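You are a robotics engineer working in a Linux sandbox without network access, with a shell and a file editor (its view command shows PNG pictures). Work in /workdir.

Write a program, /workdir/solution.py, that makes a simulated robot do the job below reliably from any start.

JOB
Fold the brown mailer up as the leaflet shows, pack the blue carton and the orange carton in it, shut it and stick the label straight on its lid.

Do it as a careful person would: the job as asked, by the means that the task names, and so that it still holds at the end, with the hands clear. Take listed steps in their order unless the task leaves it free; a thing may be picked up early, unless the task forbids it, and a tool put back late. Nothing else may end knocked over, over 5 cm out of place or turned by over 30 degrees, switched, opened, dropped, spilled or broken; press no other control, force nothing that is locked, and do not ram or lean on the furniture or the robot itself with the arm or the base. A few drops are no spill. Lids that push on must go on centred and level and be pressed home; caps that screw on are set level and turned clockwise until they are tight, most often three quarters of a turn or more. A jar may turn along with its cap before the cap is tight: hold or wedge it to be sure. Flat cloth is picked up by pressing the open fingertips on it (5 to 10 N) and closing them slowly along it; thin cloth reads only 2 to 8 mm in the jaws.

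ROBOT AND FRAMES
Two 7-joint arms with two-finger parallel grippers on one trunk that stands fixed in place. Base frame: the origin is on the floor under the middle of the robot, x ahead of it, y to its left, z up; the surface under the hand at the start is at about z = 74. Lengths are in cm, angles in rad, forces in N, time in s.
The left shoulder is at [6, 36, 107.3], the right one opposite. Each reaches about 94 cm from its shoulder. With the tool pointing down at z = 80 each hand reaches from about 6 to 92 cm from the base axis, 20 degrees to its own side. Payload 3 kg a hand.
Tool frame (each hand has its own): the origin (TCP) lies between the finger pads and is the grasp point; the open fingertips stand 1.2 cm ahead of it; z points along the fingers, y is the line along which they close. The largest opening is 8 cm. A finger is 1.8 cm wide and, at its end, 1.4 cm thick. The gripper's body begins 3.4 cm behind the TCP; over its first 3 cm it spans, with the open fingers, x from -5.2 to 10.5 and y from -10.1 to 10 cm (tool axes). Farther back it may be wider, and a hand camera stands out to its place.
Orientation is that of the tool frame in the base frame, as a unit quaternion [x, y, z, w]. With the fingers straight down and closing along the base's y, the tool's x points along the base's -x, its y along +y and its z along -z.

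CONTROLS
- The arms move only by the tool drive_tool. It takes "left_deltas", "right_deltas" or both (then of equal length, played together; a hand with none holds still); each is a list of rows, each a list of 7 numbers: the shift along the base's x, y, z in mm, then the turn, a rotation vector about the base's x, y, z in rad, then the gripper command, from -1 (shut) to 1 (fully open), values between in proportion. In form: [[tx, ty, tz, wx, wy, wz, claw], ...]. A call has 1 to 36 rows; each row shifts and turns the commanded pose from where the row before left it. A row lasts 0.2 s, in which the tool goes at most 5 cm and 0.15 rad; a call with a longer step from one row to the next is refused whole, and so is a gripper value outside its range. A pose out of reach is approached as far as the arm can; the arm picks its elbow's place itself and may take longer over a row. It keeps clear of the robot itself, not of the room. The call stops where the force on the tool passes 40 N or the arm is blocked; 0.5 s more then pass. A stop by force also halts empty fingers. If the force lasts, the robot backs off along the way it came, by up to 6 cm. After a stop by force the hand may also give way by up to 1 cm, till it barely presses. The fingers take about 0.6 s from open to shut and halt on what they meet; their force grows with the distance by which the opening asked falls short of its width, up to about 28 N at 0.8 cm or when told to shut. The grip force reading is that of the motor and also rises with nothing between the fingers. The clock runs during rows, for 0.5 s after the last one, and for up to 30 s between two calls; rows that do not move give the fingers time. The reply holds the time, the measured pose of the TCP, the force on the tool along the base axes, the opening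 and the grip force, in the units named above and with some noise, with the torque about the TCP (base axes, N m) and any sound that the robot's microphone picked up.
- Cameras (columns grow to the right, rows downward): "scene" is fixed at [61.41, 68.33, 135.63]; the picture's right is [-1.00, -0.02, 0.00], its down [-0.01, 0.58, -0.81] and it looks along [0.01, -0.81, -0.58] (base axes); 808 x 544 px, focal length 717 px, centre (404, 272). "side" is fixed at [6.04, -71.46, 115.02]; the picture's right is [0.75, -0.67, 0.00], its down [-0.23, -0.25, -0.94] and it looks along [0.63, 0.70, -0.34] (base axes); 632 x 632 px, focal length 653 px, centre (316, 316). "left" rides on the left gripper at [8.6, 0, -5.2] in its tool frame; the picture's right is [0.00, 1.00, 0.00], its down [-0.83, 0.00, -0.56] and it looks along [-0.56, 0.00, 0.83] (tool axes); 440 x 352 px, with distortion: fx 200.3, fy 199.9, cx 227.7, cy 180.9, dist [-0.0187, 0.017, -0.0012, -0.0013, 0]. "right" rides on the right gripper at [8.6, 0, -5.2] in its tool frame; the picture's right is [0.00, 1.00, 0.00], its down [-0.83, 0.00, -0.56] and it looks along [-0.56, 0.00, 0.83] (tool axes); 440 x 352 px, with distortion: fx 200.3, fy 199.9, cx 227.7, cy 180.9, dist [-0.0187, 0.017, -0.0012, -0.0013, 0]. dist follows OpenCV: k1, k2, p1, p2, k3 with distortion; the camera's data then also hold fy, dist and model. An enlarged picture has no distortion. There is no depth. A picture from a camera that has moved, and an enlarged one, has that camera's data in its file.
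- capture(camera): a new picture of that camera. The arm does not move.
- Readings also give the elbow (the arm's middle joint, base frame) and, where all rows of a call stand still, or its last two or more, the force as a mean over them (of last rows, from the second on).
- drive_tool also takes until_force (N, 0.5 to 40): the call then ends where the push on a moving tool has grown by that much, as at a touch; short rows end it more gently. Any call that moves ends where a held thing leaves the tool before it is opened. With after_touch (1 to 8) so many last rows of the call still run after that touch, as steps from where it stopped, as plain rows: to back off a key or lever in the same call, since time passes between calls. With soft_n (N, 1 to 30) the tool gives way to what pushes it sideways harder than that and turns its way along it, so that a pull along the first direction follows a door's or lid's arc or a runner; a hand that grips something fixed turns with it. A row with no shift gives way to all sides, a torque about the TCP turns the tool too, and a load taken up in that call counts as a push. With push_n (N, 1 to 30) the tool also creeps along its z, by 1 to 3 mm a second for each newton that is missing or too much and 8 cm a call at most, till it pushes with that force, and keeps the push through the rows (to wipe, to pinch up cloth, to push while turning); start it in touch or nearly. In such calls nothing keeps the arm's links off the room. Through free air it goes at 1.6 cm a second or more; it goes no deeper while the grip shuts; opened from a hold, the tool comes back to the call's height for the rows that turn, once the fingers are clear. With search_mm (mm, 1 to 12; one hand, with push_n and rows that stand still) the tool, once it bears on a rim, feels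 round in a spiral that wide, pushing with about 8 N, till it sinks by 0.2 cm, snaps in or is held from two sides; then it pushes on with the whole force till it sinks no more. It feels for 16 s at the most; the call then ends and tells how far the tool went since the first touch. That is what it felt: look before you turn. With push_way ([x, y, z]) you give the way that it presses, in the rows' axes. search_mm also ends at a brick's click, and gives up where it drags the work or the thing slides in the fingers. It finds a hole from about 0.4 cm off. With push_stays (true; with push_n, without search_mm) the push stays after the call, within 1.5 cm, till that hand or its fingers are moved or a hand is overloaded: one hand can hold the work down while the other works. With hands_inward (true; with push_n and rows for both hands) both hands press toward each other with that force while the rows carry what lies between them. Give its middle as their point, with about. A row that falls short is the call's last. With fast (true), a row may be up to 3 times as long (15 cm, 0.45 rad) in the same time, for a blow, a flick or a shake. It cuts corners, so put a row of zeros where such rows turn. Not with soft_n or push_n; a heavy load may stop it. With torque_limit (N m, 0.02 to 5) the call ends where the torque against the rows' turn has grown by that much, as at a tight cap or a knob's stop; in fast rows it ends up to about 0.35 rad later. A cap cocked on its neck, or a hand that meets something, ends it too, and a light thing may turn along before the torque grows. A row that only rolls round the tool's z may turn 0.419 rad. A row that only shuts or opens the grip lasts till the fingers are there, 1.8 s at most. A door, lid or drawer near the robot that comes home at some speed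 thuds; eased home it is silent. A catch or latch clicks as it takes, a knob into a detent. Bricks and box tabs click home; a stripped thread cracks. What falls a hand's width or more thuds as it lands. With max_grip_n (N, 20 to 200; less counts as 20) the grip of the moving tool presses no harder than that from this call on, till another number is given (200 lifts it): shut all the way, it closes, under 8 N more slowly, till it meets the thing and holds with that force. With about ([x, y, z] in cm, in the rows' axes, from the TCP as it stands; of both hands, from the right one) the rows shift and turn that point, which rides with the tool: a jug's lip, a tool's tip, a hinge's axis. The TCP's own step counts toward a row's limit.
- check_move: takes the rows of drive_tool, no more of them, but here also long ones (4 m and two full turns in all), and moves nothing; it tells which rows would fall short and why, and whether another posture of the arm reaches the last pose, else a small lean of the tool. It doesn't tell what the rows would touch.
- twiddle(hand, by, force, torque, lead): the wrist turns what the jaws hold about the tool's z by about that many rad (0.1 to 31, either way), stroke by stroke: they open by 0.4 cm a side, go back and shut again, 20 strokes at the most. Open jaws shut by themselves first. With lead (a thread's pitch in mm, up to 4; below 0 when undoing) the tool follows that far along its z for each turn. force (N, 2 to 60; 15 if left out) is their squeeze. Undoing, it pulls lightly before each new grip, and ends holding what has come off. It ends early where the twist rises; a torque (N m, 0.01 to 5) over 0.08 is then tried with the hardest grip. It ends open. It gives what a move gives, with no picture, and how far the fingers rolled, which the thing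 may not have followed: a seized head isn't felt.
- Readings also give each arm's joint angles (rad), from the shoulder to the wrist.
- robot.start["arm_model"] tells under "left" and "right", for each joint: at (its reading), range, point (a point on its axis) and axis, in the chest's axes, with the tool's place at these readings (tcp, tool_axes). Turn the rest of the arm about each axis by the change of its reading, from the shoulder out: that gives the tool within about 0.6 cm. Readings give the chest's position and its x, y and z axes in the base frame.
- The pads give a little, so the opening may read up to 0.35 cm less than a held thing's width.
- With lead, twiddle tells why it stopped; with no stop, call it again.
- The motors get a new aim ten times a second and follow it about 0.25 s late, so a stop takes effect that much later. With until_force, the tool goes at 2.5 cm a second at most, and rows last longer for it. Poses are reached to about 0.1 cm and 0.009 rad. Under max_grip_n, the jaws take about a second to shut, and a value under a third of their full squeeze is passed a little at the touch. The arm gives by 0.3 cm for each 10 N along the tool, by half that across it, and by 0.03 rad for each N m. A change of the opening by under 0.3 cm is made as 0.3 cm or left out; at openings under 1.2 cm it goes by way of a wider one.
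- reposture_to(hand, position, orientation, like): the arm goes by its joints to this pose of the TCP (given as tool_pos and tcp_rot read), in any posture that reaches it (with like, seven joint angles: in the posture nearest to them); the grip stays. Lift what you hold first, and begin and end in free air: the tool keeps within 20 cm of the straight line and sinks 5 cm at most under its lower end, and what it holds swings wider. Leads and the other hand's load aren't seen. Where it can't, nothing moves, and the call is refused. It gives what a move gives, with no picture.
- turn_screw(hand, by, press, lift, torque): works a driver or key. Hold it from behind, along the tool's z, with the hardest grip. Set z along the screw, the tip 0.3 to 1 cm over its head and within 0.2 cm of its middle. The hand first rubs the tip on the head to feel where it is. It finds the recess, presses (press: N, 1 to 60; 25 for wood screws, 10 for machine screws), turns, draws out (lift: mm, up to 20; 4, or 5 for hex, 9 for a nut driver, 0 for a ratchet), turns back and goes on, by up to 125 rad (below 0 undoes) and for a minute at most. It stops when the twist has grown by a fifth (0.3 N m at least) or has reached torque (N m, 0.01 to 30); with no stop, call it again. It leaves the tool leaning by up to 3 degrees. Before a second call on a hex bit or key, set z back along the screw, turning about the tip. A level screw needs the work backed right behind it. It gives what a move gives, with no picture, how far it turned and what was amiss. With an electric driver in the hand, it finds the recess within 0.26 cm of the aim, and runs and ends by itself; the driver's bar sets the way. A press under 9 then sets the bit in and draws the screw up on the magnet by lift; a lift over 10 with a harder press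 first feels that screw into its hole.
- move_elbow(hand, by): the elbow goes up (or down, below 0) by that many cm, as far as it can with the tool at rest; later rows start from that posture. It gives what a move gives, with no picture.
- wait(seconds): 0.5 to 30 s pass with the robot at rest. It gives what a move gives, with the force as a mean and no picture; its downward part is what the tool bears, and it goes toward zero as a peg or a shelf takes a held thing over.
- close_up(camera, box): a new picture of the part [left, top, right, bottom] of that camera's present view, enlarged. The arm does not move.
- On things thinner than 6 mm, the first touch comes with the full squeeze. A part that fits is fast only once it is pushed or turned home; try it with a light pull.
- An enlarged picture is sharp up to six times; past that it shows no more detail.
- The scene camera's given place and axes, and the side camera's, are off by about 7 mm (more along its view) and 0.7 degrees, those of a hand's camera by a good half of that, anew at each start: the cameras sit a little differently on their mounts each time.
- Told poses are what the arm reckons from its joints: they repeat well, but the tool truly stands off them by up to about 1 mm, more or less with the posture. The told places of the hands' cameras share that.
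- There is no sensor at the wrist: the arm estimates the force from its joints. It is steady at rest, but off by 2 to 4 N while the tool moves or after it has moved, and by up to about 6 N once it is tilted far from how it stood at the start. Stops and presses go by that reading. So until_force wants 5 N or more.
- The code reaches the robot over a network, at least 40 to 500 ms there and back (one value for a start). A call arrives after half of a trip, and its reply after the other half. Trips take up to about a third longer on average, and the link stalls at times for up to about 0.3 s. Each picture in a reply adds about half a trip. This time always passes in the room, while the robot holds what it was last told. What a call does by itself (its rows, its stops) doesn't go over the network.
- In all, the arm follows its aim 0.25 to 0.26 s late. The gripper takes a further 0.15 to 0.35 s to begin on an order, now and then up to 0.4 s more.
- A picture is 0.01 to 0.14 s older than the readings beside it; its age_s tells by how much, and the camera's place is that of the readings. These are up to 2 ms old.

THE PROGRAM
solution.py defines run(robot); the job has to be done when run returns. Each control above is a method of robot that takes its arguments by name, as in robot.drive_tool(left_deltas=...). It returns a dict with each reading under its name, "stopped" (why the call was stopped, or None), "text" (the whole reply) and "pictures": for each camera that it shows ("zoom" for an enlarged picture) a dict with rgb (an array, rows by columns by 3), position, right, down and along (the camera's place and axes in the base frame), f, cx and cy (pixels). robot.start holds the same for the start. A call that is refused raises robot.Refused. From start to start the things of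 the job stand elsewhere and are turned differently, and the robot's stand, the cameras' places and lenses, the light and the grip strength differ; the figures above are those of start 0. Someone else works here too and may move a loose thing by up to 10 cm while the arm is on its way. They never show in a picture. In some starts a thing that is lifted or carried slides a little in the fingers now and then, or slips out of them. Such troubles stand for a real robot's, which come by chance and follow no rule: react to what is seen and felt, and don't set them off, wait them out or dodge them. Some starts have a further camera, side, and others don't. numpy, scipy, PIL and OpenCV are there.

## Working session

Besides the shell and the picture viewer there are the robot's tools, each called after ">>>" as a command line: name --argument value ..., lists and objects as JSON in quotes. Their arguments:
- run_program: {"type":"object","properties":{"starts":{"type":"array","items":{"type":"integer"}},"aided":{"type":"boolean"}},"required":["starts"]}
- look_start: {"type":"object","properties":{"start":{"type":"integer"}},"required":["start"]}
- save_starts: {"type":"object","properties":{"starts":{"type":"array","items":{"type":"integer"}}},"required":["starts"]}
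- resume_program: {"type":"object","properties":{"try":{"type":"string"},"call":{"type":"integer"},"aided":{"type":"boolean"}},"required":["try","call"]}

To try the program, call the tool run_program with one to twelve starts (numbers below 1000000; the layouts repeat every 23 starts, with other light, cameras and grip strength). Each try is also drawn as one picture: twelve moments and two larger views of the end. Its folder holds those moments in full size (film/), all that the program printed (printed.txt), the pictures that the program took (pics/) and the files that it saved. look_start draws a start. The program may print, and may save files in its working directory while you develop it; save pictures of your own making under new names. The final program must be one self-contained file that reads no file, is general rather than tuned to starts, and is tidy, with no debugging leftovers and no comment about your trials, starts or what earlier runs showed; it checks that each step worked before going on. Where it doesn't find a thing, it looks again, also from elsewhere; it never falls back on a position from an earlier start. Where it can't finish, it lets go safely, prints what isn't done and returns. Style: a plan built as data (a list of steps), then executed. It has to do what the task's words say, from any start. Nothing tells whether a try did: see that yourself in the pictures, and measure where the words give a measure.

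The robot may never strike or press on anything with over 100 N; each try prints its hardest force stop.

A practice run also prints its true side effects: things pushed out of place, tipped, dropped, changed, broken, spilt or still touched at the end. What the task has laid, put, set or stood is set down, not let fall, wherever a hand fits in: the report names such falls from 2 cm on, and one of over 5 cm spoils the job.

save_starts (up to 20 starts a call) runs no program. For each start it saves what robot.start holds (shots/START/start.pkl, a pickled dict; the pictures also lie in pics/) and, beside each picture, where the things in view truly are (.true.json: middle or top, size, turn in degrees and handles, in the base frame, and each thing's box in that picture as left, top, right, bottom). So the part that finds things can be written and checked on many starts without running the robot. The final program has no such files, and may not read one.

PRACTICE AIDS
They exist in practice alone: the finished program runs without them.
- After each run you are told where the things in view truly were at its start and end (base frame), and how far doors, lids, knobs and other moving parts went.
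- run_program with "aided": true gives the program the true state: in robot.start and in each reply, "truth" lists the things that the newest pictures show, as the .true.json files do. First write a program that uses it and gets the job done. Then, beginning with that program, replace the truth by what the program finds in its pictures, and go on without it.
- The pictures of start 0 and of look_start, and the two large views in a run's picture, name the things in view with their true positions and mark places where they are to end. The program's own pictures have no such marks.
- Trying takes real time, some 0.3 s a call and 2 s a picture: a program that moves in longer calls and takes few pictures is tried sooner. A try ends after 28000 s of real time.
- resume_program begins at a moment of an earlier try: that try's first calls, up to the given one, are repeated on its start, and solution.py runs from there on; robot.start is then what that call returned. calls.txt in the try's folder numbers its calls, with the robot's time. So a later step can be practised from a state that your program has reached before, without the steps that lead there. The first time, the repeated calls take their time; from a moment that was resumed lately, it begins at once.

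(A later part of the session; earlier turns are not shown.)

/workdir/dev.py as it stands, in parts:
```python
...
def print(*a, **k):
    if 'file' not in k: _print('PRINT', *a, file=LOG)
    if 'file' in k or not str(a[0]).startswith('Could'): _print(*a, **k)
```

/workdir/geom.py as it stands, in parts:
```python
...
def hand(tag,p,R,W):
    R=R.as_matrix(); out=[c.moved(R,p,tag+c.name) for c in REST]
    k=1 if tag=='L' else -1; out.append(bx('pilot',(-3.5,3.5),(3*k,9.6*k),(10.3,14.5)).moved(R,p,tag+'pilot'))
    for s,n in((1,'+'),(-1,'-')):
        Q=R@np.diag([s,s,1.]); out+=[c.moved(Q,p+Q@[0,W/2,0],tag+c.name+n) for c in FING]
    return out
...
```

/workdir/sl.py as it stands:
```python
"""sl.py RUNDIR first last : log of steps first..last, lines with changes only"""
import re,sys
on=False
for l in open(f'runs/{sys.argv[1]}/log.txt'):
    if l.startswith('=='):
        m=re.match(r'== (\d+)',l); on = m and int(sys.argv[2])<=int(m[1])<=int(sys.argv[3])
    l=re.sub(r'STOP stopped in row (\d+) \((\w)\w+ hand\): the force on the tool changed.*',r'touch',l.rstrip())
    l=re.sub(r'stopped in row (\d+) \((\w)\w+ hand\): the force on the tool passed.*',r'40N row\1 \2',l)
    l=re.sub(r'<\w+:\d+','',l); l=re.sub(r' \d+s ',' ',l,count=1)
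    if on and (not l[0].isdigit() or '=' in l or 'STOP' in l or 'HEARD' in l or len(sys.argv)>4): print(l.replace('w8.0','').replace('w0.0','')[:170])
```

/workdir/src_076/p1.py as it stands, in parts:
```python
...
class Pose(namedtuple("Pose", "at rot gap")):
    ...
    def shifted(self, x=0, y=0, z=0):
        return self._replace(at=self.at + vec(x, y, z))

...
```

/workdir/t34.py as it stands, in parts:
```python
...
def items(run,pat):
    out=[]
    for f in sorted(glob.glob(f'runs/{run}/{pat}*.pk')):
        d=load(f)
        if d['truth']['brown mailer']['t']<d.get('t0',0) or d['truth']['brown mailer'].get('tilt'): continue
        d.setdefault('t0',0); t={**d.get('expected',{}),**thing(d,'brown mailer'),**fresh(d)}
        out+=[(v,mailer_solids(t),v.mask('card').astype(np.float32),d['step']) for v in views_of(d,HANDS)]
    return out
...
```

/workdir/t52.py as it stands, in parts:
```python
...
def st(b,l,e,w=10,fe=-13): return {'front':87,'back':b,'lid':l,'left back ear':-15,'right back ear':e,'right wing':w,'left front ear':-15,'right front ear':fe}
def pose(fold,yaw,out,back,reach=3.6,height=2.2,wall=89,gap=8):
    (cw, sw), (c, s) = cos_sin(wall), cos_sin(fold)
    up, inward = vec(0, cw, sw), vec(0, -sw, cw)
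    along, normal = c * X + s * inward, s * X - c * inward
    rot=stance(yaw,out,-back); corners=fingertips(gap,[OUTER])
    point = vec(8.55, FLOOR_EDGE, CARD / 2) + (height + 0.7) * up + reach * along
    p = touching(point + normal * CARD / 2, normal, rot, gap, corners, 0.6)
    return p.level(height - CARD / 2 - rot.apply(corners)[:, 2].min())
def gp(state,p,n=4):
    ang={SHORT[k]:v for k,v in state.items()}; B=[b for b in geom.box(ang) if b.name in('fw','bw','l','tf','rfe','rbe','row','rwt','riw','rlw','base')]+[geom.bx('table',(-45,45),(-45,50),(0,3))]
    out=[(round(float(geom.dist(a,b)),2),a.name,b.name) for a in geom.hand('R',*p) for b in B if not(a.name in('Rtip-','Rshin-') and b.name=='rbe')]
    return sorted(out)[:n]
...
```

```bash
cd /workdir && cat t52.py t55.py t58.py gx.py; cat t56.py
```

```text
from gx import *
from scipy.optimize import minimize
def st(b,l,e,w=10,fe=-13): return {'front':87,'back':b,'lid':l,'left back ear':-15,'right back ear':e,'right wing':w,'left front ear':-15,'right front ear':fe}
def pose(fold,yaw,out,back,reach=3.6,height=2.2,wall=89,gap=8):
    (cw, sw), (c, s) = cos_sin(wall), cos_sin(fold)
    up, inward = vec(0, cw, sw), vec(0, -sw, cw)
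    along, normal = c * X + s * inward, s * X - c * inward
    rot=stance(yaw,out,-back); corners=fingertips(gap,[OUTER])
    point = vec(8.55, FLOOR_EDGE, CARD / 2) + (height + 0.7) * up + reach * along
    p = touching(point + normal * CARD / 2, normal, rot, gap, corners, 0.6)
    return p.level(height - CARD / 2 - rot.apply(corners)[:, 2].min())
def gp(state,p,n=4):
    ang={SHORT[k]:v for k,v in state.items()}; B=[b for b in geom.box(ang) if b.name in('fw','bw','l','tf','rfe','rbe','row','rwt','riw','rlw','base')]+[geom.bx('table',(-45,45),(-45,50),(0,3))]
    out=[(round(float(geom.dist(a,b)),2),a.name,b.name) for a in geom.hand('R',*p) for b in B if not(a.name in('Rtip-','Rshin-') and b.name=='rbe')]
    return sorted(out)[:n]
if __name__=='__main__':
    print('present')
    for f in (-30,-15,0,12,25,40,55,85,110,130,150):
        print(f,gp(st(90,3,f),on_ear(1,f,88)))
    for f in (-30,-12,10,40):
      for x0 in ((62,29,13),(60,45,10),(85,45,0),(40,40,25)):
        def cost(v):
            g=[x[0] for x in gp(st(90,3,f),pose(f,*v[:3],reach=3.9,height=np.clip(v[3]/10,1.4,2.6)),8)]; return np.log(np.exp(-np.array(g)*5).sum())/5
        r=minimize(cost,[*x0,22],method='Nelder-Mead',options=dict(maxfev=130,initial_simplex=np.array([*x0,22])+np.r_[[np.zeros(4)],np.eye(4)*7]))
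        print(f,r.x.round(0),gp(st(90,3,f),pose(f,*r.x[:3],reach=3.9,height=np.clip(r.x[3]/10,1.4,2.6))))
from t52 import *
for b,l,e in ((90,3,-20),(86,1,-13),(78,1,-13),(74,1,-5)):
    w=np.clip(b,78,88); s=on_ear(1,-30,w); print('state',b,l,e)
    for nm,p in (('5,9',s.shifted(5,0,9)),('5',s.shifted(x=5)),('2.5',s.shifted(x=2.5)),('1.2',s.shifted(x=1.2)),('0',s)):
        print(' ',nm,gaps(st(b,l,e),p,skip=())[:3])
for f in steps(-30,150,10): print(f,on_ear(1,f,88).at,gp(st(90,3,max(f,-20)),on_ear(1,f,88),3))
from dry import *
for bx,by in ((57,-8),(57,-26),(57,12),(61,12),(61,-26)):
  F=Frame(bx,by,74,-90)
  for h in HANDS:
    p=F.pose(HOME.on(h)); o=p.at[:2]-shoulder(h); b=math.atan2(o[1],o[0]); q=vec(SIGN[h]*b,.2,0,1.95,0,1,SIGN[h]*(b-math.radians(yaw_and_lean(h,p.rot)[0])))
    q,e=AR.KN[h].ik(p.at,p.rot,q); s=on_ear(1,-30,86); way=[HOME,Pose(vec(24, 6, 18), stance(30, 15), 8),s.shifted(5,0,9),s.shifted(x=5),s]+[on_ear(1,f,86) for f in steps(-15,150,15)]
    way=[F.pose(w.on(h)) for w in way]; Q=[];E=[]
    for a,c in zip(way,way[1:]):
        for t in steps(0,1,.2)[1:]:
            p=blend(h,a,c,t); q,e=AR.KN[h].ik(p.at,p.rot,q,n=12); Q.append(q); E.append(e)
    Q=np.array(Q); print(bx,by,h,'err',round(max(E),1),'min',Q.min(0).round(1),'max',Q.max(0).round(1),'reach',round(min(spare_reach(h,w) for w in way),1))
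from dry import *
import ka
def gaps(state,R=None,L=None,lim=9,skip=('tip',)):
    ang={SHORT[k]:v for k,v in state.items()}; B=geom.box(ang)+[geom.bx('table',(-45,45),(-45,50),(0,3))]; out=[]
    Hs=[geom.hand(t,*q) for t,q in(('L',L and L.on('left')),('R',R)) if q is not None]
    for H in Hs:
        for a in H:
            if not any(k in a.name for k in skip): out+=[(round(float(geom.dist(a,b)),2),a.name,b.name) for b in B]
    if len(Hs)==2: out+=[(round(float(geom.dist(a,b)),2),a.name,b.name) for a in Hs[0] for b in Hs[1]]
    return sorted(out)
from t52 import *
KN=[-30,0,15,30,55]
V=np.array([[124,91,65,46,33],[24,26,27,24,19],[-5,0,12,19,20],[27,27,27,27,24]],float)
def solids(state):
    ang={SHORT[k]:v for k,v in state.items()}; return [b for b in geom.box(ang) if b.name in('fw','l','rfe','rlw')]
CASES=[(f,w,solids(st(b,l,max(f,-20),rw,fe))) for f in range(-30,56,5) for b,l,w,rw,fe in (((90,3,88,10,-10),(76,1,78,1,-10),(83,1,83,5,-10)) if f<0 else ((91,3,90,10,-10),))]
def one(V,f,w,B):
    y,o,a,h=(np.interp(f,KN,v) for v in V); p=pose(f,y,o,a,np.interp(f,[15,55],[4.1,3.6]),h/10,np.interp(f,[0,25,75],[w,90,88]))
    H=geom.hand('R',*p)
    return sorted([(geom.dist(a,b),a.name,b.name) for a in H for b in B]+[((a.V[:,2]-np.where(a.V[:,0]>20.5,2.2,.3)).min(),a.name,'floor') for a in H])[:3]
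def cost(V,k):
    return sum(np.exp(-5*g[0]) for c in CASES if (k==0 or c[0]>KN[k-1]) and (k==4 or c[0]<KN[k+1]) for g in one(V,*c))
for step in (6,4,2,2,1):
    for k in range(5):
        best=cost(V,k)
        for i in range(4):
            for s in (step,-step):
                while True:
                    W=V.copy(); W[i,k]+=s
                    if not 20<=W[3,k]<=(27 if k<4 else 24) or W[0,k]>126 or np.hypot(W[1,k],W[2,k])>31.5 or W[1,k]>36 or (k==4 and abs(W[i,k]-[33,15,18,22][i])>6): break
                    c=cost(W,k)
                    if c<best*.995: V,best=W,c
                    else: break
    print(V.astype(int).tolist())
for c in CASES: print(c[:2],[(round(float(g[0]),2),*g[1:]) for g in one(V,*c)[:2]])
```

```bash
cd /workdir && f=$(ls runs/082_start219/solution.py); grep -n "def on_ear" -A 20 $f; grep -n "def fold_ears" -A 20 $f; cat lg.py | head -40; ls runs/083_start251 runs/082_start225
```

```text
750:def on_ear(end, fold, wall):
751-    """A finger that sweeps the front (end -1) or back (end 1) ear inward."""
752-    wall = np.interp(fold, [0, 25, 75, 105, 150], [wall, 90, 88, wall + 2, wall])
753-    (cw, sw), (c, s) = cos_sin(wall), cos_sin(fold)
754-    up, inward = vec(0, end * cw, sw), vec(0, -end * sw, cw)
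755-    along, normal = c * X + s * inward, s * X - c * inward
756-    if end < 0:
757-        rot, gap, corners = stance(0, 17, -3), 0, fingertips(0)
758-        height = np.interp(fold, [30, 105, 150], [1.7, 2.6, 2.2])
759-    else:
760-        rot = stance(np.interp(fold, [0, 25, 55, 85, 145], [62, 50, 33, 23, 13]),
761-                     np.interp(fold, [0, 25, 55, 100], [29, 24, 15, 10]),
762-                     -np.interp(fold, [0, 25, 100, 145], [13, 19, 16, 18]))
763-        gap, corners, height = 8, fingertips(8, [OUTER]), 2.2
764-    point = vec(8.55, end * FLOOR_EDGE, CARD / 2) + (height + 0.7) * up + 3.6 * along
765-    pose = touching(point + normal * CARD / 2, normal, rot, gap, corners, 0.6)
766-    return pose.level(height - CARD / 2 - rot.apply(corners)[:, 2].min())
767-
768-
769-def on_flap(turn, reach, y):
770-    """A point on the outside of the inner wall, once that has turned so far, and its normal."""
1455:    def fold_ears(self, hand):
1456-        """Sweep this side's ears inward, well past square, while the other hand holds its flap."""
1457-        walls = {end: np.clip(self.box[name], 78, 88) for end, name in ((1, "back"), (-1, "front"))}
1458-        start = on_ear(1, -30, walls[1])
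1459-        self.move(hand, [Pose(vec(24, 6, 18), stance(30, 15), 8), start.shifted(5, 0, 9)],
1460-                  [ON_FLAP.shifted(z=10), ON_FLAP.shifted(z=5)])
1461-        self.hold_down(OTHER[hand], ON_FLAP)
1462-        self.box.update({f"{hand} back ear": 86, f"{hand} front ear": 86})
1463-        self.move(hand, [start.shifted(x=5), start.shifted(x=2.5), start], speed=12)
1464-        self.move(hand, [on_ear(1, fold, walls[1]) for fold in steps(0, 150, 13)], speed=6, dwell=5)
1465-        rest, start = on_ear(1, 78, walls[1]), on_ear(-1, -28, walls[-1])
1466-        self.move(hand, [on_ear(1, fold, walls[1]) for fold in steps(150, 78, 18)]
1467-                  + [rest.shifted(0, -0.5, 2), rest.shifted(1, -1.5, 7)], speed=12)
1468-        self.move(hand, [start.shifted(0, -1, 8), start.shifted(y=-1), start])
1469-        self.move(hand, [on_ear(-1, fold, walls[-1]) for fold in steps(-28, 145, 12)], speed=7, dwell=5)
1470-        self.move(hand, [on_ear(-1, fold, walls[-1]) for fold in steps(145, 70, 18)]
1471-                  + [on_ear(-1, 70, walls[-1]).shifted(z=8)], speed=12)
1472-        self.arms.ease_off(OTHER[hand])
1473-
1474-    def side_turn(self, hand):
1475-        """How far the side flap's three creases are folded in all."""
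"""lg.py RUN [from] [to] : compact log; from/to are call numbers; 's' = summary"""
import sys,glob,re
for d in sorted(glob.glob(f'runs/{sys.argv[1]}*')):
    a=sys.argv[2:]; summary=a[:1]==['s']; lo,hi=(0,9999) if summary else ([int(x) for x in a]+[0,9999][len(a):]); n=0; print('#####',d[5:]); pend=None
    for l in open(d+'/log.txt'):
        l=l.rstrip(); m=re.match(r'(\d+) \d+s ',l)
        if m: n=int(m[1])
        if not lo<=n<=hi: continue
        l=re.sub(r'STOP stopped in row (\d+) \((\w)\w+ hand\): the force on the tool changed.*',r'touch',l)
        l=re.sub(r'stopped in row (\d+) \((\w)\w+ hand\): the force on the tool passed.*',r'40N row\1 \2',l)
        l=re.sub(r'np.float64\(([^)]*)\)',r'\1',l); l=re.sub(r' \d+s ',' ',l,count=1) if m else l; l=re.sub(r'(hold_down|take_wall|go_home|let_go|set_down|leave_wall|pick):\d+<\w+',r'\1',l)
        if l.startswith('=='): pend=l; continue
        if m and not re.search('STOP|reach|HEARD|REFUSED',l) and (summary or '=' not in l): continue
        if l.startswith('PRINT Could') and '40N' in l or summary and l.endswith('touch'): continue
        if pend: print(pend); pend=None
        print(l.replace('w8.0','').replace('w0.0','')[:200])
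runs/082_start225:
calls.txt
cap_018.pk
conf_033.pk
conf_045.pk
conf_057.pk
conf_072.pk
conf_090.pk
conf_104.pk
conf_121.pk
conf_139.pk
conf_156.pk
conf_173.pk
conf_196.pk
conf_224.pk
film
film.png
log.txt
look_016.pk
look_030.pk
look_042.pk
look_055.pk
look_070.pk
look_088.pk
look_102.pk
look_119.pk
look_137.pk
look_154.pk
look_171.pk
look_194.pk
look_222.pk
look_241.pk
pics
printed.txt
solution.py
state_00.pk
state_01.pk
state_02.pk
state_03.pk
state_04.pk
state_05.pk
state_06.pk
state_07.pk
state_08.pk
state_09.pk
state_10.pk
survey_013.pk
trace.pk

runs/083_start251:
calls.txt
conf_019.pk
conf_030.pk
conf_044.pk
conf_062.pk
conf_075.pk
conf_086.pk
conf_112.pk
conf_129.pk
conf_145.pk
conf_161.pk
film
film.png
log.txt
look_016.pk
look_028.pk
look_042.pk
look_060.pk
look_073.pk
look_084.pk
look_110.pk
look_127.pk
look_143.pk
look_159.pk
look_175.pk
pics
printed.txt
solution.py
state_00.pk
state_01.pk
state_02.pk
state_03.pk
state_04.pk
state_05.pk
state_06.pk
state_07.pk
state_08.pk
state_09.pk
survey_013.pk
trace.pk
```

```bash
cd /workdir && cat dev.py && cat b.py && cat dry.py
```

```text
# ======================================================== development hooks (never in the final file)
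import pickle, base64, zlib, sys, time, traceback
np.set_printoptions(precision=2, suppress=True, linewidth=220)
TRACE = open('trace.pk', 'wb')
LOG = open('log.txt', 'w', buffering=1)
def log(*a): print(*a, file=LOG)
LONG = {'front': 'front wall', 'back': 'back wall', 'lid': 'lid', 'tuck': 'tuck flap'}
SHORT = {'front': 'fw', 'back': 'bw', 'lid': 'l', 'tuck': 'tf'}
for _s in HANDS:
    for _k, _v, _a in (('front ear',) * 2 + ('fe',), ('back ear',) * 2 + ('be',), ('outer', 'outer wall', 'o'), ('top', 'wall top', 't'), ('inner', 'inner wall', 'i'), ('wing', 'lid wing', 'w')):
        LONG[f'{_s} {_k}'] = f'{_s} {_v}'; SHORT[f'{_s} {_k}'] = _s[0].upper() + _a
class Spy:
    def __init__(s, robot):
        s.r, s.start, s.Refused, s.n, s.truth, s.said, s.pics = robot, robot.start, robot.Refused, 0, {}, {}, []
        s.note(robot.start)
    def note(s, r):
        s.t = r.get('t', getattr(s, 't', 0))
        for t in r.get('truth') or []: s.truth[t['name'].replace('brown mailer ', '')] = dict(t, t=s.t)
    def folds(s): return {k: s.truth[v]['now'] for k, v in LONG.items() if v in s.truth}
    def state(s, name, z=74):
        t = s.truth[name]; return dict(x=t['centre'][0], y=t['centre'][1], z=z, yaw=t['yaw'])
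    def __getattr__(s, name):
        f = getattr(s.r, name)
        def g(**kw):
            s.n += 1; fr = sys._getframe(1); where = []
            while fr:
                if isinstance(fr.f_locals.get('self'), Job) and fr.f_code.co_name not in ('move', 'capture', '<listcomp>', '<dictcomp>'): where.append(f'{fr.f_code.co_name}:{fr.f_lineno}')
                fr = fr.f_back
            try: r = f(**kw)
            except s.Refused as e: log(s.n, 'REFUSED', where[:2], e); raise
            s.note(r); txt = ''
            pickle.dump(dict(n=s.n, where=where, kw=kw, r={k: v for k, v in r.items() if k not in ('pictures', 'truth', 'text')}), TRACE); TRACE.flush()
            if name in ('capture', 'close_up'): s.pics.append((kw['camera'], next(iter(r['pictures'].values())), s.n))
            else:
                for h in HANDS:
                    if h + '_deltas' in kw or kw.get('hand') == h or np.linalg.norm(r[h + '_ft_force']) > 8:
                        txt += f" {h[0].upper()}{np.round(r[h + '_ft_force']).astype(int).tolist()}w{r[h + '_grip_width']:.1f}".replace(', ', ',')
            now = {SHORT[k]: round(v) for k, v in s.folds().items()}
            for k, a in (('brown mailer', 'M'), ('blue carton', 'B'), ('orange carton', 'O'), ('label', 'Lb')):
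                if k in s.truth:
                    m = s.truth[k]; now[a] = f"({m['centre'][0]},{m['centre'][1]},{m['centre'][2] - 74:.1f},{m['yaw']:.0f}" + (f",t{m['tilt']}" if m.get('tilt') else '') + ')'
            ch = ' '.join(f'{k}={v}' for k, v in now.items() if s.said.get(k, 0) != v); s.said = now
            short = [l for l in r['text'].split('\n') if 'out of reach' in l]
            if txt or ch or name not in ('capture', 'close_up'):
                log(f"{s.n} {s.t:.0f}s {'<'.join(where[:2])}{txt} {ch}", *([f"STOP {r['stopped']}"] if r['stopped'] else []), *short, *([f"HEARD {r['heard']}"] if r.get('heard') else []))
            if r['stopped'] and ('its limit' in r['stopped'] or 'blocked' in r['stopped']) and CFG.get('stoppics', 1):
                for c in ('scene', 'side'):
                    with suppress(s.Refused): s.r.capture(camera=c); s.n += 1
            return r
        return g
def err(s, t, per=360): return vec(s['x'] - t['x'], s['y'] - t['y'], wrap(s['yaw'] - t['yaw'], per))
def save(name, **d): open(name, 'wb').write(zlib.compress(pickle.dumps(d), 1))

class Dev(Job):
    def dump(s, tag, **more):
        r = s.robot; save(f'{tag}_{r.n:03d}.pk', pics=r.pics, truth=r.truth, mounts=s.mounts, step=getattr(s, 'title', ''), reading={k: v for k, v in s.arms.reading.items() if k != 'pictures'}, **more); r.pics = []
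    def capture(s, camera):
        t0 = s.robot.t; view = Job.capture(s, camera)
        if sys._getframe(1).f_code.co_name in ('pick_inside', 'find_again', 'see_label'): s.dump('cap', expected=dict(s.box), cartons=s.cartons, label=s.label, t0=t0, where=sys._getframe(1).f_code.co_name)
        return view
    def survey(s):
        try: Job.survey(s)
        finally: s.dump('survey')
        r = s.robot
        if 'brown mailer' in r.truth:
            log('SURVEY box', err(s.box, r.state('brown mailer')), *[err(s.cartons[c], r.state(c + ' carton'), 180) for c in s.cartons if c + ' carton' in r.truth], 'label', err(s.label, r.state('label')) if 'label' in r.truth else None)
        log('  site', s.places['edge'], 'bench', s.places['bench']['x'])
    def confirm(s, *hands):
        r = s.robot; r.pics = []; expected = dict(s.box); t0 = r.t
        try: Job.confirm(s, *hands)
        finally:
            s.dump('conf', expected=expected, found=dict(s.box), t0=t0)
        if r.truth.get('brown mailer', {}).get('t', -1) >= t0:
            e = err(s.box, r.state('brown mailer'))
            if np.abs(e / [.3, .3, 1.5]).max() > 1: log('CONFIRM err', e)
            if CFG.get('truth', 0) and np.abs(e[:2]).max() > 1: raise Trouble('the mailer has moved')
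    def look(s):
        r = s.robot; expected = dict(s.box); r.pics = []; t0 = r.t
        try: Job.look(s)
        finally:
            if CFG.get('scene', 1): s.capture('scene')
            s.dump('look', expected=expected, found=dict(s.box), t0=t0)
        if 'brown mailer' in r.truth:
            folds = {k: v for k, v in r.folds().items() if r.truth[LONG[k]]['t'] >= t0}; true = {**r.state('brown mailer'), **folds}
            def show(k): d = s.box.get(k, 0) - true[k]; return f"{SHORT[k]}={true[k]:.0f}" + (f"({d:+.0f})" if abs(d) > 4 and not CFG.get('truth', 0) else '')
            log('LOOK', f'{r.t:.0f}s err', err(s.box, true), ' '.join(show(k) for k in folds if abs(true[k] - s.shown.get(k, 0)) > 2.5 or abs(s.box.get(k, 0) - true[k]) > 6)); s.shown = {**s.shown, **folds}
            if CFG.get('truth', 0): s.box.update(true)
        else: log('LOOK', f'{r.t:.0f}s', ' '.join(f'{SHORT.get(k, k)}={v:.{int(k in "xy")}f}' for k, v in s.box.items() if k not in s.locked and k != 'z' and (k in 'xy' or abs(v - s.shown.get(k, 0)) > 2.5))); s.shown = dict(s.box)
    shown = {}
    if CFG.get('truth', 0):
        def is_packed(s, c): return np.abs(Frame(**s.box).local_point(vec(*s.robot.truth[c + ' carton']['centre'])) - [0, 0, 1.4]).clip(0).dot([1 / 9, 1 / 5, 1]) < 1.3
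        def label_is_on(s): return 'label' in s.robot.truth and np.linalg.norm(Frame(**s.box).local_point(vec(*s.robot.truth['label']['centre'])) - [3, 0, 5.6]) < 2
def run(robot):
    spy = Spy(robot)
    if 'left_tool_pos' not in spy.start: spy.start = {**robot.wait(seconds=.5), 'pictures': {}}
    job = Dev(spy); plan = make_plan(job); first = 0
    if 'state' in CFG:
        st = pickle.loads(zlib.decompress(base64.b64decode(CFG['state']))); first = st['step']; spy.n = st['n'] + 1; spy.truth = {**st['truth'], **spy.truth}
        spy.said = {}; job.__dict__.update(st['job']); job.clicks_before = dict.fromkeys(getattr(job, 'clicked', job.clicks_before), -1)
        if 'site' in st['job']: job.places = dict(edge=job.site, bench=job.bench, packing=job.bench, closing=job.closing); job.clicks_before = {h: -1 for h in job.clicked}; job.packed = set(list(CARTON_SLOTS)[:max(first - 12, 0)])
        job.title = 'resume'; job.look()
        if 'after' in CFG: exec(CFG['after'], globals(), dict(job=job))
    for number, step in list(enumerate(plan))[first:CFG.get('upto', 99)]:
        job.title = step.title; log(f'== {number} {step.title} (call {spy.n})')
        save(f'state_{number:02d}.pk', step=number, n=spy.n, truth=spy.truth, job={k: v for k, v in job.__dict__.items() if k not in ('robot', 'arms', 'views')}, aim={h: tuple(p) for h, p in job.arms.aim.items()})
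        try: carry_out(job, step._replace(tries=min(step.tries, CFG.get('tries', 99)) if step.tries <= 3 else step.tries))
        except Trouble as trouble:
            log('GAVE UP', step.title, trouble); print('GAVE UP', step.title, trouble); return
        except Exception: log(traceback.format_exc()); print('CRASH'); return
    save(f'state_{number + 1:02d}.pk', step=number + 1, n=spy.n, truth=spy.truth, job={k: v for k, v in job.__dict__.items() if k not in ('robot', 'arms', 'views')}, aim={h: tuple(p) for h, p in job.arms.aim.items()})
    log('END', spy.t); print('END')
_print = print
def print(*a, **k):
    if 'file' not in k: _print('PRINT', *a, file=LOG)
    if 'file' in k or not str(a[0]).startswith('Could'): _print(*a, **k)
"""b.py [final] | [upto=N] [truth=0] [from=RUNDIR:STEP] [extra=file]"""
import sys,glob,base64,pickle,zlib,py_compile
src=''.join(open(f).read() for f in sorted(glob.glob('src/p*.py')))
cfg={}; extra=''
for a in sys.argv[1:]:
    if a=='final': cfg=None; break
    k,v=a.split('=',1)
    if k=='from':
        d,n=v.split(':'); d=glob.glob(f'runs/{d}*'); assert len(d)==1,d
        raw=open(f'{d[0]}/state_{int(n):02d}.pk','rb').read(); cfg['state']=base64.b64encode(raw).decode(); print('resume',d[0][5:],'call',pickle.loads(zlib.decompress(raw))['n'])
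    elif k=='extra': extra=open(v).read()
    elif k=='after': cfg[k]=v
    else: cfg[k]=int(v)
if cfg is not None: src+=f'\nCFG={cfg!r}\n'+open('dev.py').read()+extra
open('solution.py','w').write(src); py_compile.compile('solution.py',doraise=True)
"""offline dry run: kinematics + clearances"""
import sys,pickle,glob
for f in sorted(glob.glob('src/p*.py')): exec(compile(open(f).read(),f,'exec'))
import arms as AR, geom
np.set_printoptions(precision=2,suppress=True,linewidth=200)
LAY=pickle.load(open('v/layouts.pkl','rb'))
EDGE=[44,39,43,44,39,44,49,43,49,44,49,44,44,44,49,39,39,49,54,39,44,49,44]
ENDS=[(-54,35),(-41,44),(-46,40),(-41,45),(-51,35),(-55,30),(-50,35),(-51,34),(-41,45),(-55,32),(-41,45),(-55,35),(-55,30),(-56,30),(-46,39),(-40,45),(-45,39),(-48,39),(-37,48),(-54,35),(-46,40),(-52,34),(-41,41)]
SHORT={'front':'fw','back':'bw','lid':'l','tuck':'tf'}
for sd in HANDS:
    for k,v in {'front ear':'fe','back ear':'be','outer':'ow','top':'wt','inner':'iw','wing':'lw'}.items(): SHORT[f'{sd} {k}']=sd[0]+v
class Fake:
    class Refused(Exception): pass
    def __init__(s,n):
        S=pickle.load(open(f'shots/{n}/start.pkl','rb')); s.t=0; s.log=[]; s.step=''; s.tag=''
        s.p={h:Pose(vec(*S[h+'_tool_pos']),Rotation.from_quat(S[h+'_tcp_rot']),8) for h in HANDS}; s.q={h:vec(*S[h+'_joint angles']) for h in HANDS}; s.start=s.read()
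    def read(s):
        r=dict(stopped=None,text='',t=s.t)
        for h in HANDS: r.update({h+'_tool_pos':s.p[h].at,h+'_tcp_rot':s.p[h].rot.as_quat(),h+'_grip_width':s.p[h].gap,h+'_joint angles':s.q[h]})
        return r
    def drive_tool(s,**kw):
        rows={h:kw[h+'_deltas'] for h in HANDS if h+'_deltas' in kw}
        f=sys._getframe()
        while f.f_back and not(f.f_code.co_filename.endswith('p8.py') and f.f_code.co_name!='move'): f=f.f_back
        for i in range(len(next(iter(rows.values())))):
            err={}
            for h in rows:
                r=vec(*rows[h][i]); assert np.linalg.norm(r[:3])<=50 and np.linalg.norm(r[3:6])<=.15,r
                s.p[h]=Pose(s.p[h].at+r[:3]/10,Rotation.from_rotvec(r[3:6])*s.p[h].rot,r[6]*4+4); s.q[h],err[h]=AR.KN[h].ik(s.p[h].at,s.p[h].rot,s.q[h],n=12)
            s.t+=.2; s.log.append(dict(step=s.step,line=f.f_lineno,p=dict(s.p),q=dict(s.q),err=err,box=dict(s.job.box or {}),pre=s.pre))
        s.t+=.8; return s.read()
    def wait(s,seconds): s.t+=seconds; return s.read()
    def reposture_to(s,hand,position,orientation,like): s.q[hand],e=AR.KN[hand].ik(s.p[hand].at,s.p[hand].rot,like); s.t+=3; return s.read()
def st(t,z=74): return dict(x=t['centre'][0],y=t['centre'][1],z=z,yaw=t['yaw'])
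class Dry(Job):
    def survey(s):
        n=s.n; T=LAY[n]; s.box=st(T['brown mailer']); s.cartons={c:st(T[c+' carton']) for c in CARTON_SLOTS}; s.label=st(T['label'],81.5); s.edge=EDGE[n]
        s.table=(GRID[...,0]>s.edge)&(GRID[...,1]>ENDS[n][0])&(GRID[...,1]<ENDS[n][1])
        S=pickle.load(open(f'shots/{n}/start.pkl','rb')); v=[View(c,p) for c,p in S['pictures'].items()]
        near=footprint(mailer_solids(s.box)+[block(*CARTON)(c)[0] for c in s.cartons.values()])
        s.leaf=ndimage.binary_opening(s.table&(from_above(v,'table',74)==0)&(room_left(near)>2)&(GRID[...,0]>s.edge+36)&(from_above(v[:1],'white',74)>0),iterations=1)
        s.obstacles=s.leaf|footprint(block(*LABEL,0)(s.label)+feeder_top(s.label))
        s.site,s.bench,s.keep_out=choose_sites(s.box,s.edge,s.table,s.obstacles,s.cartons)
        if s.force: s.site.update(y=s.force[1]); s.bench.update(x=s.force[0],y=s.force[1])
        s.places=dict(edge=s.site,bench=s.bench,packing=s.bench,closing=closing_place(s.site,s.bench,s.obstacles)); s.stuck=False
    def see_label(s): Job.see_label(s); return not s.arms.kept_shut
    def is_inside(s,c): return False
    def look(s): s.go_home(); s.note_locks()
    def capture(s,c): return None
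    def is_packed(s,c): return c in s.packed
    def pack(s,c): Job.pack(s,c); s.packed.add(c)
    def label_is_on(s): return s.stuck
    def stick_label(s): Job.stick_label(s); s.stuck=True
    def check_carton_held(s): pass
    def confirm(s,*h): pass
    def press_side(s,h): Job.press_side(s,h); s.arms.clicks+=1
    def shut_lid(s): s.box['lid']=-2; Job.shut_lid(s)
def dry(n,force=None,upto=99):
    r=Fake(n); j=r.job=Dry(r); j.n=n; j.force=force
    G=globals(); G['find_carton']=lambda v,c,z,w:j.cartons[c]; G['find_label_near']=lambda *a:j.label
    pose=j.arms.pose; j.arms.pose=lambda h:(lambda p:p.opened(.3) if p.gap<.01 else p)(pose(h))
    def feel(h,goal,speed=1.5): j.arms.move({h:[goal.shifted(z=.58 if r.step.startswith('slide') else .7)]},speed)
    j.arms.feel=feel; count={}
    for s in make_plan(j)[:upto]:
        r.step=s.title
        for k in range(s.tries):
            if s.done(): break
            r.pre=dict(j.box or {}); count[s.title]=k+1
            try:
                if s.place and not j.is_at(s.place): j.carry(s.place); j.look()
                s.action()
            except Trouble as e: print('   TROUBLE',s.title,e); return r,j,count
            j.look()
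    return r,j,count
def kin_report(r):
    out={}
    for e in r.log:
        k=(e['step'][:22],e['line'])
        for h,x in e['err'].items():
            m=AR.KN[h].margin(e['q'][h])
            if x>.3 or m.min()<.03: out[k+(h[0],'reach')]=max(out.get(k+(h[0],'reach'),(0,)),(round(x,1),f'q{m.argmin()+1}'))
    for e in r.log[::3]:
        d=AR.armarm(e['q']['left'],e['q']['right'])[0]; k=(e['step'][:22],e['line'],'arms')
        if d[0]<2: out[k]=min(out.get(k,(9,)),d)
    return out
if __name__=='__main__':
    for n in map(int,sys.argv[1:]):
        r,j,c=dry(n); print(n,f"site {j.site['x']:.0f},{j.site['y']} bench {j.bench['x']:.0f} t={r.t:.0f}",{k.split()[0]+k.split()[2][0]:v for k,v in c.items() if k.startswith(('move','slide'))},'blocked',((swept(EDGE_SWEEP,j.site)|swept(BENCH_SWEEP,j.site,j.bench))&j.obstacles).sum())
        for k,v in kin_report(r).items(): print('    ',k,v)
```

```bash
cd /workdir && cat > t59.py <<'E'
from t52 import *
for nm,(y,o,a,r,h) in dict(old=(62,29,13,3.6,2.2),far=(62,29,13,4.1,2.7),far2=(62,33,13,4.1,2.7),y70=(70,30,9,4.1,2.7),y78=(78,30,6,4.1,2.7),y55=(55,29,16,4.1,2.7)).items():
    print(nm)
    for b,l in ((89,2),(84,1),(78,1),(75,-2)):
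        w=np.clip(b,78,88)
        print('  ',b,l,*[gp(st(b,l,max(f,-15),5),pose(f,y,o,a,r,h,w),2) for f in (-30,-12,0)])
E
python3 t59.py; for s in 219 220 221 223 224 227 229 225 226 228; do echo $s; python3 sl.py 082_start$s 8 9 | grep -E "fold_ears|LOOK" | cut -c1-130 | head -5; done
```

```text
old
   89 2 [(-1.17, 'Rbody', 'rlw'), (-0.5, 'Rblk', 'rlw')] [(-0.15, 'Rblk', 'rlw'), (-0.13, 'Rbody', 'rlw')] [(0.09, 'Rblk', 'rlw'), (0.52, 'Rbody', 'rlw')]
   84 1 [(-0.83, 'Rbody', 'rlw'), (-0.19, 'Rblk', 'rlw')] [(0.1, 'Rblk', 'rlw'), (0.21, 'Rbody', 'rlw')] [(0.74, 'Rbody', 'fw'), (0.79, 'Rbody', 'rlw')]
   78 1 [(-0.54, 'Rbody', 'rlw'), (0.06, 'Rblk', 'l')] [(0.5, 'Rbody', 'rlw'), (0.78, 'Rbody', 'fw')] [(0.74, 'Rbody', 'fw'), (0.95, 'Rbody', 'rfe')]
   75 -2 [(-0.3, 'Rbody', 'rlw'), (0.68, 'Rblk', 'l')] [(0.66, 'Rbody', 'rlw'), (0.78, 'Rbody', 'fw')] [(0.74, 'Rbody', 'fw'), (0.95, 'Rbody', 'rfe')]
far
   89 2 [(-1.11, 'Rbody', 'rlw'), (-0.3, 'Rblk', 'rlw')] [(-0.13, 'Rblk', 'rlw'), (0.04, 'Rbody', 'rlw')] [(0.02, 'Rblk', 'rlw'), (0.65, 'Rbody', 'rlw')]
   84 1 [(-0.79, 'Rbody', 'rlw'), (-0.14, 'Rblk', 'rlw')] [(-0.06, 'Rblk', 'rlw'), (0.34, 'Rbody', 'rlw')] [(0.8, 'Rblk', 'rlw'), (0.91, 'Rbody', 'rlw')]
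   78 1 [(-0.52, 'Rbody', 'rlw'), (-0.15, 'Rblk', 'rlw')] [(0.53, 'Rbody', 'rlw'), (0.75, 'Rblk', 'rlw')] [(1.08, 'Rbody', 'rlw'), (1.22, 'Rbody', 'fw')]
   75 -2 [(-0.28, 'Rbody', 'rlw'), (0.52, 'Rblk', 'rlw')] [(0.75, 'Rbody', 'rlw'), (1.25, 'Rbody', 'fw')] [(1.22, 'Rbody', 'fw'), (1.34, 'Rbody', 'rlw')]
far2
   89 2 [(-0.72, 'Rbody', 'rlw'), (-0.2, 'Rblk', 'rlw')] [(-0.16, 'Rblk', 'rlw'), (0.37, 'Rbody', 'rlw')] [(0.01, 'Rblk', 'rlw'), (0.86, 'Rbody', 'rlw')]
   84 1 [(-0.46, 'Rbody', 'rlw'), (-0.15, 'Rblk', 'rlw')] [(-0.05, 'Rblk', 'rlw'), (0.53, 'Rbody', 'rlw')] [(0.82, 'Rblk', 'rlw'), (1.13, 'Rbody', 'rlw')]
   78 1 [(-0.23, 'Rbody', 'rlw'), (-0.14, 'Rblk', 'rlw')] [(0.75, 'Rbody', 'rlw'), (0.78, 'Rblk', 'rlw')] [(1.32, 'Rbody', 'rlw'), (1.44, 'Rbody', 'fw')]
   75 -2 [(-0.0, 'Rbody', 'rlw'), (0.69, 'Rblk', 'rlw')] [(0.99, 'Rbody', 'rlw'), (1.45, 'Rbody', 'fw')] [(1.44, 'Rbody', 'fw'), (1.58, 'Rbody', 'rlw')]
y70
   89 2 [(-0.75, 'Rbody', 'rlw'), (-0.12, 'Rblk', 'rlw')] [(-0.15, 'Rblk', 'rlw'), (0.36, 'Rbody', 'rlw')] [(0.52, 'Rblk', 'rlw'), (0.98, 'Rbody', 'rlw')]
   84 1 [(-0.51, 'Rbody', 'rlw'), (-0.15, 'Rblk', 'rlw')] [(0.41, 'Rblk', 'rlw'), (0.6, 'Rbody', 'rlw')] [(1.14, 'Rbody', 'rlw'), (1.3, 'Rblk', 'rlw')]
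   78 1 [(-0.31, 'Rbody', 'rlw'), (0.2, 'Rblk', 'rlw')] [(0.75, 'Rbody', 'rlw'), (1.21, 'Rblk', 'rlw')] [(1.34, 'Rbody', 'rlw'), (1.49, 'Rbody', 'rfe')]
   75 -2 [(-0.11, 'Rbody', 'rlw'), (0.81, 'Rblk', 'l')] [(0.91, 'Rbody', 'rlw'), (1.46, 'Rbody', 'fw')] [(1.49, 'Rbody', 'rfe'), (1.51, 'Rbody', 'rlw')]
y78
   89 2 [(-0.35, 'Rbody', 'rlw'), (-0.3, 'Rblk', 'rlw')] [(0.2, 'Rblk', 'rlw'), (0.69, 'Rbody', 'rlw')] [(1.13, 'Rblk', 'rlw'), (1.28, 'Rbody', 'rlw')]
   84 1 [(-0.21, 'Rbody', 'rlw'), (-0.09, 'Rblk', 'rlw')] [(0.84, 'Rbody', 'rlw'), (0.97, 'Rblk', 'rlw')] [(1.44, 'Rbody', 'rlw'), (1.77, 'Rroot+', 'rfe')]
   78 1 [(-0.1, 'Rbody', 'rlw'), (0.67, 'Rblk', 'rlw')] [(0.96, 'Rbody', 'rlw'), (1.5, 'Rblk', 'rlw')] [(1.56, 'Rbody', 'rlw'), (1.95, 'Rbody', 'rfe')]
   75 -2 [(0.01, 'Rbody', 'rlw'), (1.13, 'Rblk', 'rlw')] [(1.07, 'Rbody', 'rlw'), (1.65, 'Rbody', 'rfe')] [(1.67, 'Rbody', 'rlw'), (1.95, 'Rbody', 'rfe')]
y55
   89 2 [(-1.3, 'Rbody', 'rlw'), (-0.58, 'Rblk', 'rlw')] [(-0.15, 'Rblk', 'rlw'), (-0.13, 'Rbody', 'rlw')] [(-0.15, 'Rblk', 'rlw'), (0.49, 'Rbody', 'rlw')]
   84 1 [(-0.95, 'Rbody', 'rlw'), (-0.24, 'Rblk', 'l')] [(-0.14, 'Rblk', 'rlw'), (0.19, 'Rbody', 'rlw')] [(0.33, 'Rblk', 'rlw'), (0.78, 'Rbody', 'rlw')]
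   78 1 [(-0.66, 'Rbody', 'rlw'), (-0.14, 'Rblk', 'rlw')] [(0.31, 'Rblk', 'rlw'), (0.42, 'Rbody', 'rlw')] [(0.97, 'Rbody', 'rlw'), (1.13, 'Rblk', 'rlw')]
   75 -2 [(-0.36, 'Rbody', 'rlw'), (0.26, 'Rblk', 'rlw')] [(0.69, 'Rbody', 'rlw'), (1.18, 'Rblk', 'rlw')] [(1.27, 'Rbody', 'rlw'), (1.44, 'Rbody', 'fw')]
219
115 fold_ears:1463 L[-6,2,16] R[0,-2,2] bw=75 Rbe=-12
116 fold_ears:1464 L[-6,3,16] R[-2,-3,2] bw=80 Rbe=146 Rw=9
118 fold_ears:1466 L[-5,3,16] R[1,-2,0] Rbe=85
120 fold_ears:1469 L[-5,2,16] R[2,-3,2] fw=87 bw=79 Rfe=146 Rt=1 M=(57.2,-14.1,0.1,-90)
122 fold_ears:1470 L[-4,2,16] R[1,-1,2] Rfe=85 Ri=1 M=(57.2,-14.1,0.2,-90)
220
147 fold_ears:1463 L[-6,2,16] R[0,1,-1] bw=76 Rbe=-11
148 fold_ears:1464 L[-6,2,17] R[-1,0,-1] bw=79 Rbe=143
150 fold_ears:1466 L[-6,3,17] R[-1,1,-2] Rbe=83
151 fold_ears:1468 L[-7,2,16] R[-1,0,0] M=(58.5,-11.9,0.1,-90)
152 fold_ears:1469 L[-6,2,17] R[-1,0,0] fw=87 Rfe=146 M=(58.7,-11.9,0.2,-89)
221
171 fold_ears:1463 L[-5,2,15] R[1,2,-2] bw=73 Rw=9
172 fold_ears:1464 L[-5,2,15] R[0,2,-2] bw=78 Rbe=147
174 fold_ears:1466 L[-3,1,16] R[2,2,-2] Rbe=86
175 fold_ears:1468 L[-3,1,14] R[1,2,0] Rt=1
176 fold_ears:1469 L[-4,1,17] R[1,2,-1] fw=87 Rfe=145 M=(58.7,-8.1,0.1,-90)
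223
146 fold_ears:1463 L[-4,2,15] R[-2,0,1] bw=73 Rw=9
147 fold_ears:1464 L[-4,2,15] R[-1,-3,1] bw=78 Rbe=147
149 fold_ears:1466 L[-5,2,16] R[-1,0,1] Rbe=86
150 fold_ears:1468 L[-6,2,16] R[-2,-1,2] Rfe=-24
151 fold_ears:1469 L[-5,2,15] R[-1,-1,2] fw=89 Rfe=145 M=(57.1,-14.0,0.2,-90)
224
148 fold_ears:1463 L[-5,-2,15] R[0,0,0] bw=74
149 fold_ears:1464 L[-5,-2,15] R[0,-2,0] bw=78 Li=1 Rbe=145
151 fold_ears:1466 L[-4,-3,17] R[1,0,0] Rbe=85
153 fold_ears:1469 L[-2,-3,16] R[1,-2,0] fw=88 Li=0 Rfe=143 M=(58.5,5.9,0.1,-90)
155 fold_ears:1470 L[-2,-3,16] R[1,0,0] Rfe=83 M=(58.5,5.9,0.2,-90)
227
147 fold_ears:1463 L[-6,-1,16] R[1,0,1] bw=73 Rbe=-13 Rw=9 M=(58.5,-8.0,0.2,-90)
148 fold_ears:1464 L[-6,-1,16]w7.9 R[0,0,1] bw=79 Rbe=148 M=(58.5,-8.0,0.1,-90)
149 fold_ears:1464 L[-5,-1,16]w7.9 R[0,0,1] M=(58.5,-8.1,0.1,-90)
150 fold_ears:1466 L[-3,-1,16] R[0,2,0] Rbe=86 M=(58.5,-8.1,0.2,-90)
152 fold_ears:1469 L[-2,-2,15] R[1,-1,1] Rfe=147 Rt=1 M=(58.9,-8.0,0.2,-89)
229
105 fold_ears:1463 L[-5,0,16] R[-1,-2,0] bw=78 Rbe=-13 Rw=8
106 fold_ears:1464 L[-5,0,16] R[-1,-2,1] bw=80 l=0 Rbe=145
108 fold_ears:1466 L[-4,0,15] R[0,-1,0] Rbe=84
110 fold_ears:1469 L[-3,0,15] R[0,-3,1] fw=87 Rfe=147 Rt=1 M=(58.7,8.1,0.2,-90)
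112 fold_ears:1470 L[-3,0,14] R[0,-1,-2] Rfe=85 Ri=1
225
108 fold_ears:1463 L[-5,3,16] R[4,-10,4] bw=64 Lbe=-14 Lt=1 Li=2 Rbe=-50 Ro=0 Rw=8 M=(60.0,8.8,0.8,-91,t2)
109 fold_ears:1464 L[-5,3,16] R[-1,1,-2] fw=82 bw=74 l=21 Lt=0 Li=0 Rbe=-25 M=(60.0,8.8,0.2,-91)
112 fold_ears:1468 L[-3,2,16] R[0,3,-1] M=(60.1,8.8,0.2,-91)
113 fold_ears:1469 L[-3,2,15] R[1,-1,-2] fw=86 Rfe=146 Rbe=-24 M=(60.2,8.7,0.2,-91)
115 fold_ears:1470 L[-3,2,16] R[0,1,-4] Rfe=85
226
131 fold_ears:1463 L[-6,7,15] R[0,-22,3] Lbe=-16 Lo=4 Lt=2 Li=1 Rbe=-19 Ro=-1 Rt=1 Ri=1 Rw=13 M=(57.2,-23.7,1.4,-90,t7)
132 fold_ears:1464 R[1,1,-1] bw=66 l=-2 Lbe=-11 Lo=1 Lt=0 Rbe=12 Ro=-2 Rt=5 Rw=2 M=(53.9,-20.0,0.4,-104,t1) STOP 40N row15 l
LOOK err [-0.01 -0.09  0.14] bw=73 Lbe=-15 Rbe=3(-4) Rw=7
LOOK err [ 0.12 -0.07  0.11] fw=82 Rt=5(-5) Ri=54(-54)
158 fold_ears:1463 L[-6,4,15] R[0,-4,-1] bw=75 Ro=-2 Rt=6 Ri=58
228
79 fold_ears:1463 L[-2,-1,16] R[-1,-2,3] Lbe=-4 Rbe=-4 Ro=1 Rw=54 M=(55.9,-7.3,0.2,-89)
80 fold_ears:1464 L[-2,-1,16] R[0,-1,1] fw=84 bw=60 l=31 Lbe=-10 Rbe=-9 Rw=47 M=(55.8,-7.3,0.2,-89)
84 fold_ears:1469 L[-1,-2,17] R[1,-1,1] fw=83 Lbe=-11 Rfe=151 Rbe=-12 Ro=0 M=(56.0,-7.3,0.2,-88)
86 fold_ears:1470 L[0,-1,16] R[0,-1,0] Rfe=88
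LOOK err [ 0.05  0.14 -0.14] Lbe=-11 Rfe=88 Rbe=-12 Rw=47
```

```bash
cd /workdir && cat > t60.py <<'E'
from t52 import *
def mk(K,Y,O,A,R,H):
    def f(fold,w):
        w=np.interp(fold, [0, 25, 75, 105, 150], [w, 90, 88, w + 2, w])
        return pose(fold,*(np.interp(fold,K,v) for v in (Y,O,A,R,H)),w)
    return f
K=[-30,0,25,55,100,145]
P=dict(old=mk(K,[62,62,50,33,20.5,13],[29,29,24,15,10,10],[13,13,19,18,16,18],[3.6]*6,[2.2]*6),
 a=mk(K,[84,74,50,33,20,13],[31,30,24,15,10,10],[3,8,19,18,16,18],[4.1,4.1,3.9,3.6,3.6,3.6],[2.7,2.7,2.6,2.2,2.2,2.2]),
 b=mk(K,[90,78,50,33,20,13],[30,30,24,15,10,10],[0,6,19,18,16,18],[4.1,4.1,3.9,3.6,3.6,3.6],[2.7,2.7,2.6,2.2,2.2,2.2]))
for nm,f in P.items():
    print(nm)
    for fold in (-30,-15,0,12,25,40,55):
        print('  ',fold,*[gp(st(b,2,max(fold,-15),5),f(fold,w),2) for b,w in ((90,88),(78,78)) if fold<0 or b>80])
    s=f(-30,85); dx=5 if nm=='old' else 3
    for tag,ps in (('approach',[s.shifted(x=dx),s]),('sweep',[f(x,85) for x in range(-30,60,10)])):
        for top in (3.6,8.5):
            V=np.vstack([a.V for p in ps for a in geom.hand('R',*p)]); V=V[(V[:,2]<top)&(V[:,0]>20)]
            print('   ',tag,top,V.min(0) if len(V) else None,V.max(0) if len(V) else None)
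E
python3 t60.py; grep -n "^CARTON" src/*.py
```

```text
old
   -30 [(-1.25, 'Rbody', 'rlw'), (-0.58, 'Rblk', 'rlw')] [(-0.57, 'Rbody', 'rlw'), (0.01, 'Rblk', 'l')]
   -15 [(-0.38, 'Rbody', 'rlw'), (-0.14, 'Rblk', 'rlw')] [(0.3, 'Rbody', 'rlw'), (0.65, 'Rblk', 'rlw')]
   0 [(-0.09, 'Rblk', 'rlw'), (0.44, 'Rbody', 'rlw')]
   12 [(0.46, 'Rblk', 'rlw'), (0.64, 'Rbody', 'fw')]
   25 [(0.28, 'Rshin+', 'fw'), (0.33, 'Rroot+', 'fw')]
   40 [(0.39, 'Rroot+', 'fw'), (0.44, 'Rshin+', 'fw')]
   55 [(0.68, 'Rroot+', 'fw'), (0.73, 'Rshin+', 'fw')]
    approach 3.6 [22.81 -1.81  2.51] [24.1   0.67  2.61]
    approach 8.5 [20.02 -2.91  2.51] [26.31 11.91  6.19]
    sweep 3.6 [20.23 -1.06  2.51] [20.23 -1.06  2.51]
    sweep 8.5 [20.02 -6.17  2.51] [22.44  0.16  6.25]
a
   -30 [(-0.58, 'Rblk', 'rlw'), (0.06, 'Rbody', 'rlw')] [(0.17, 'Rbody', 'rlw'), (0.63, 'Rblk', 'rlw')]
   -15 [(-0.14, 'Rblk', 'rlw'), (0.59, 'Rbody', 'rlw')] [(0.86, 'Rbody', 'rlw'), (1.28, 'Rblk', 'rlw')]
   0 [(0.69, 'Rblk', 'rlw'), (1.08, 'Rbody', 'rlw')]
   12 [(0.51, 'Rroot+', 'rfe'), (0.57, 'Rroot+', 'fw')]
   25 [(0.3, 'Rroot+', 'fw'), (0.35, 'Rshin+', 'fw')]
   40 [(0.35, 'Rroot+', 'fw'), (0.41, 'Rshin+', 'fw')]
   55 [(0.68, 'Rroot+', 'fw'), (0.73, 'Rshin+', 'fw')]
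    approach 3.6 [21.59  1.66  3.  ] [24.88  4.44  3.01]
    approach 8.5 [20.47  1.41  3.  ] [27.32  4.57  6.6 ]
    sweep 3.6 [21.16 -2.03  3.  ] [22.28  4.44  3.16]
    sweep 8.5 [20.07 -7.5   3.  ] [24.67  4.57  6.8 ]
b
   -30 [(-0.79, 'Rblk', 'rlw'), (0.33, 'Rbody', 'rlw')] [(0.28, 'Rbody', 'rlw'), (0.69, 'Rblk', 'rlw')]
   -15 [(0.04, 'Rblk', 'rlw'), (0.79, 'Rbody', 'rlw')] [(0.92, 'Rbody', 'rlw'), (1.42, 'Rblk', 'rlw')]
   0 [(0.93, 'Rblk', 'rlw'), (1.24, 'Rbody', 'rlw')]
   12 [(0.46, 'Rroot+', 'rfe'), (0.52, 'Rshin+', 'rfe')]
   25 [(0.3, 'Rroot+', 'fw'), (0.35, 'Rshin+', 'fw')]
   40 [(0.35, 'Rroot+', 'fw'), (0.41, 'Rshin+', 'fw')]
   55 [(0.68, 'Rroot+', 'fw'), (0.73, 'Rshin+', 'fw')]
    approach 3.6 [22.32  2.72  3.2 ] [25.32  5.52  3.2 ]
    approach 8.5 [21.14  2.72  3.2 ] [27.75  5.52  6.81]
    sweep 3.6 [20.39 -3.95  3.11] [22.74  5.52  3.26]
    sweep 8.5 [20.07 -7.41  3.11] [25.15  5.52  6.88]
src/p2.py:4:CARTON = (4.6, 6.8, 2.2)
src/p8.py:6:CARTON_SLOTS = {"blue": -4.0, "orange": 2.5}
```

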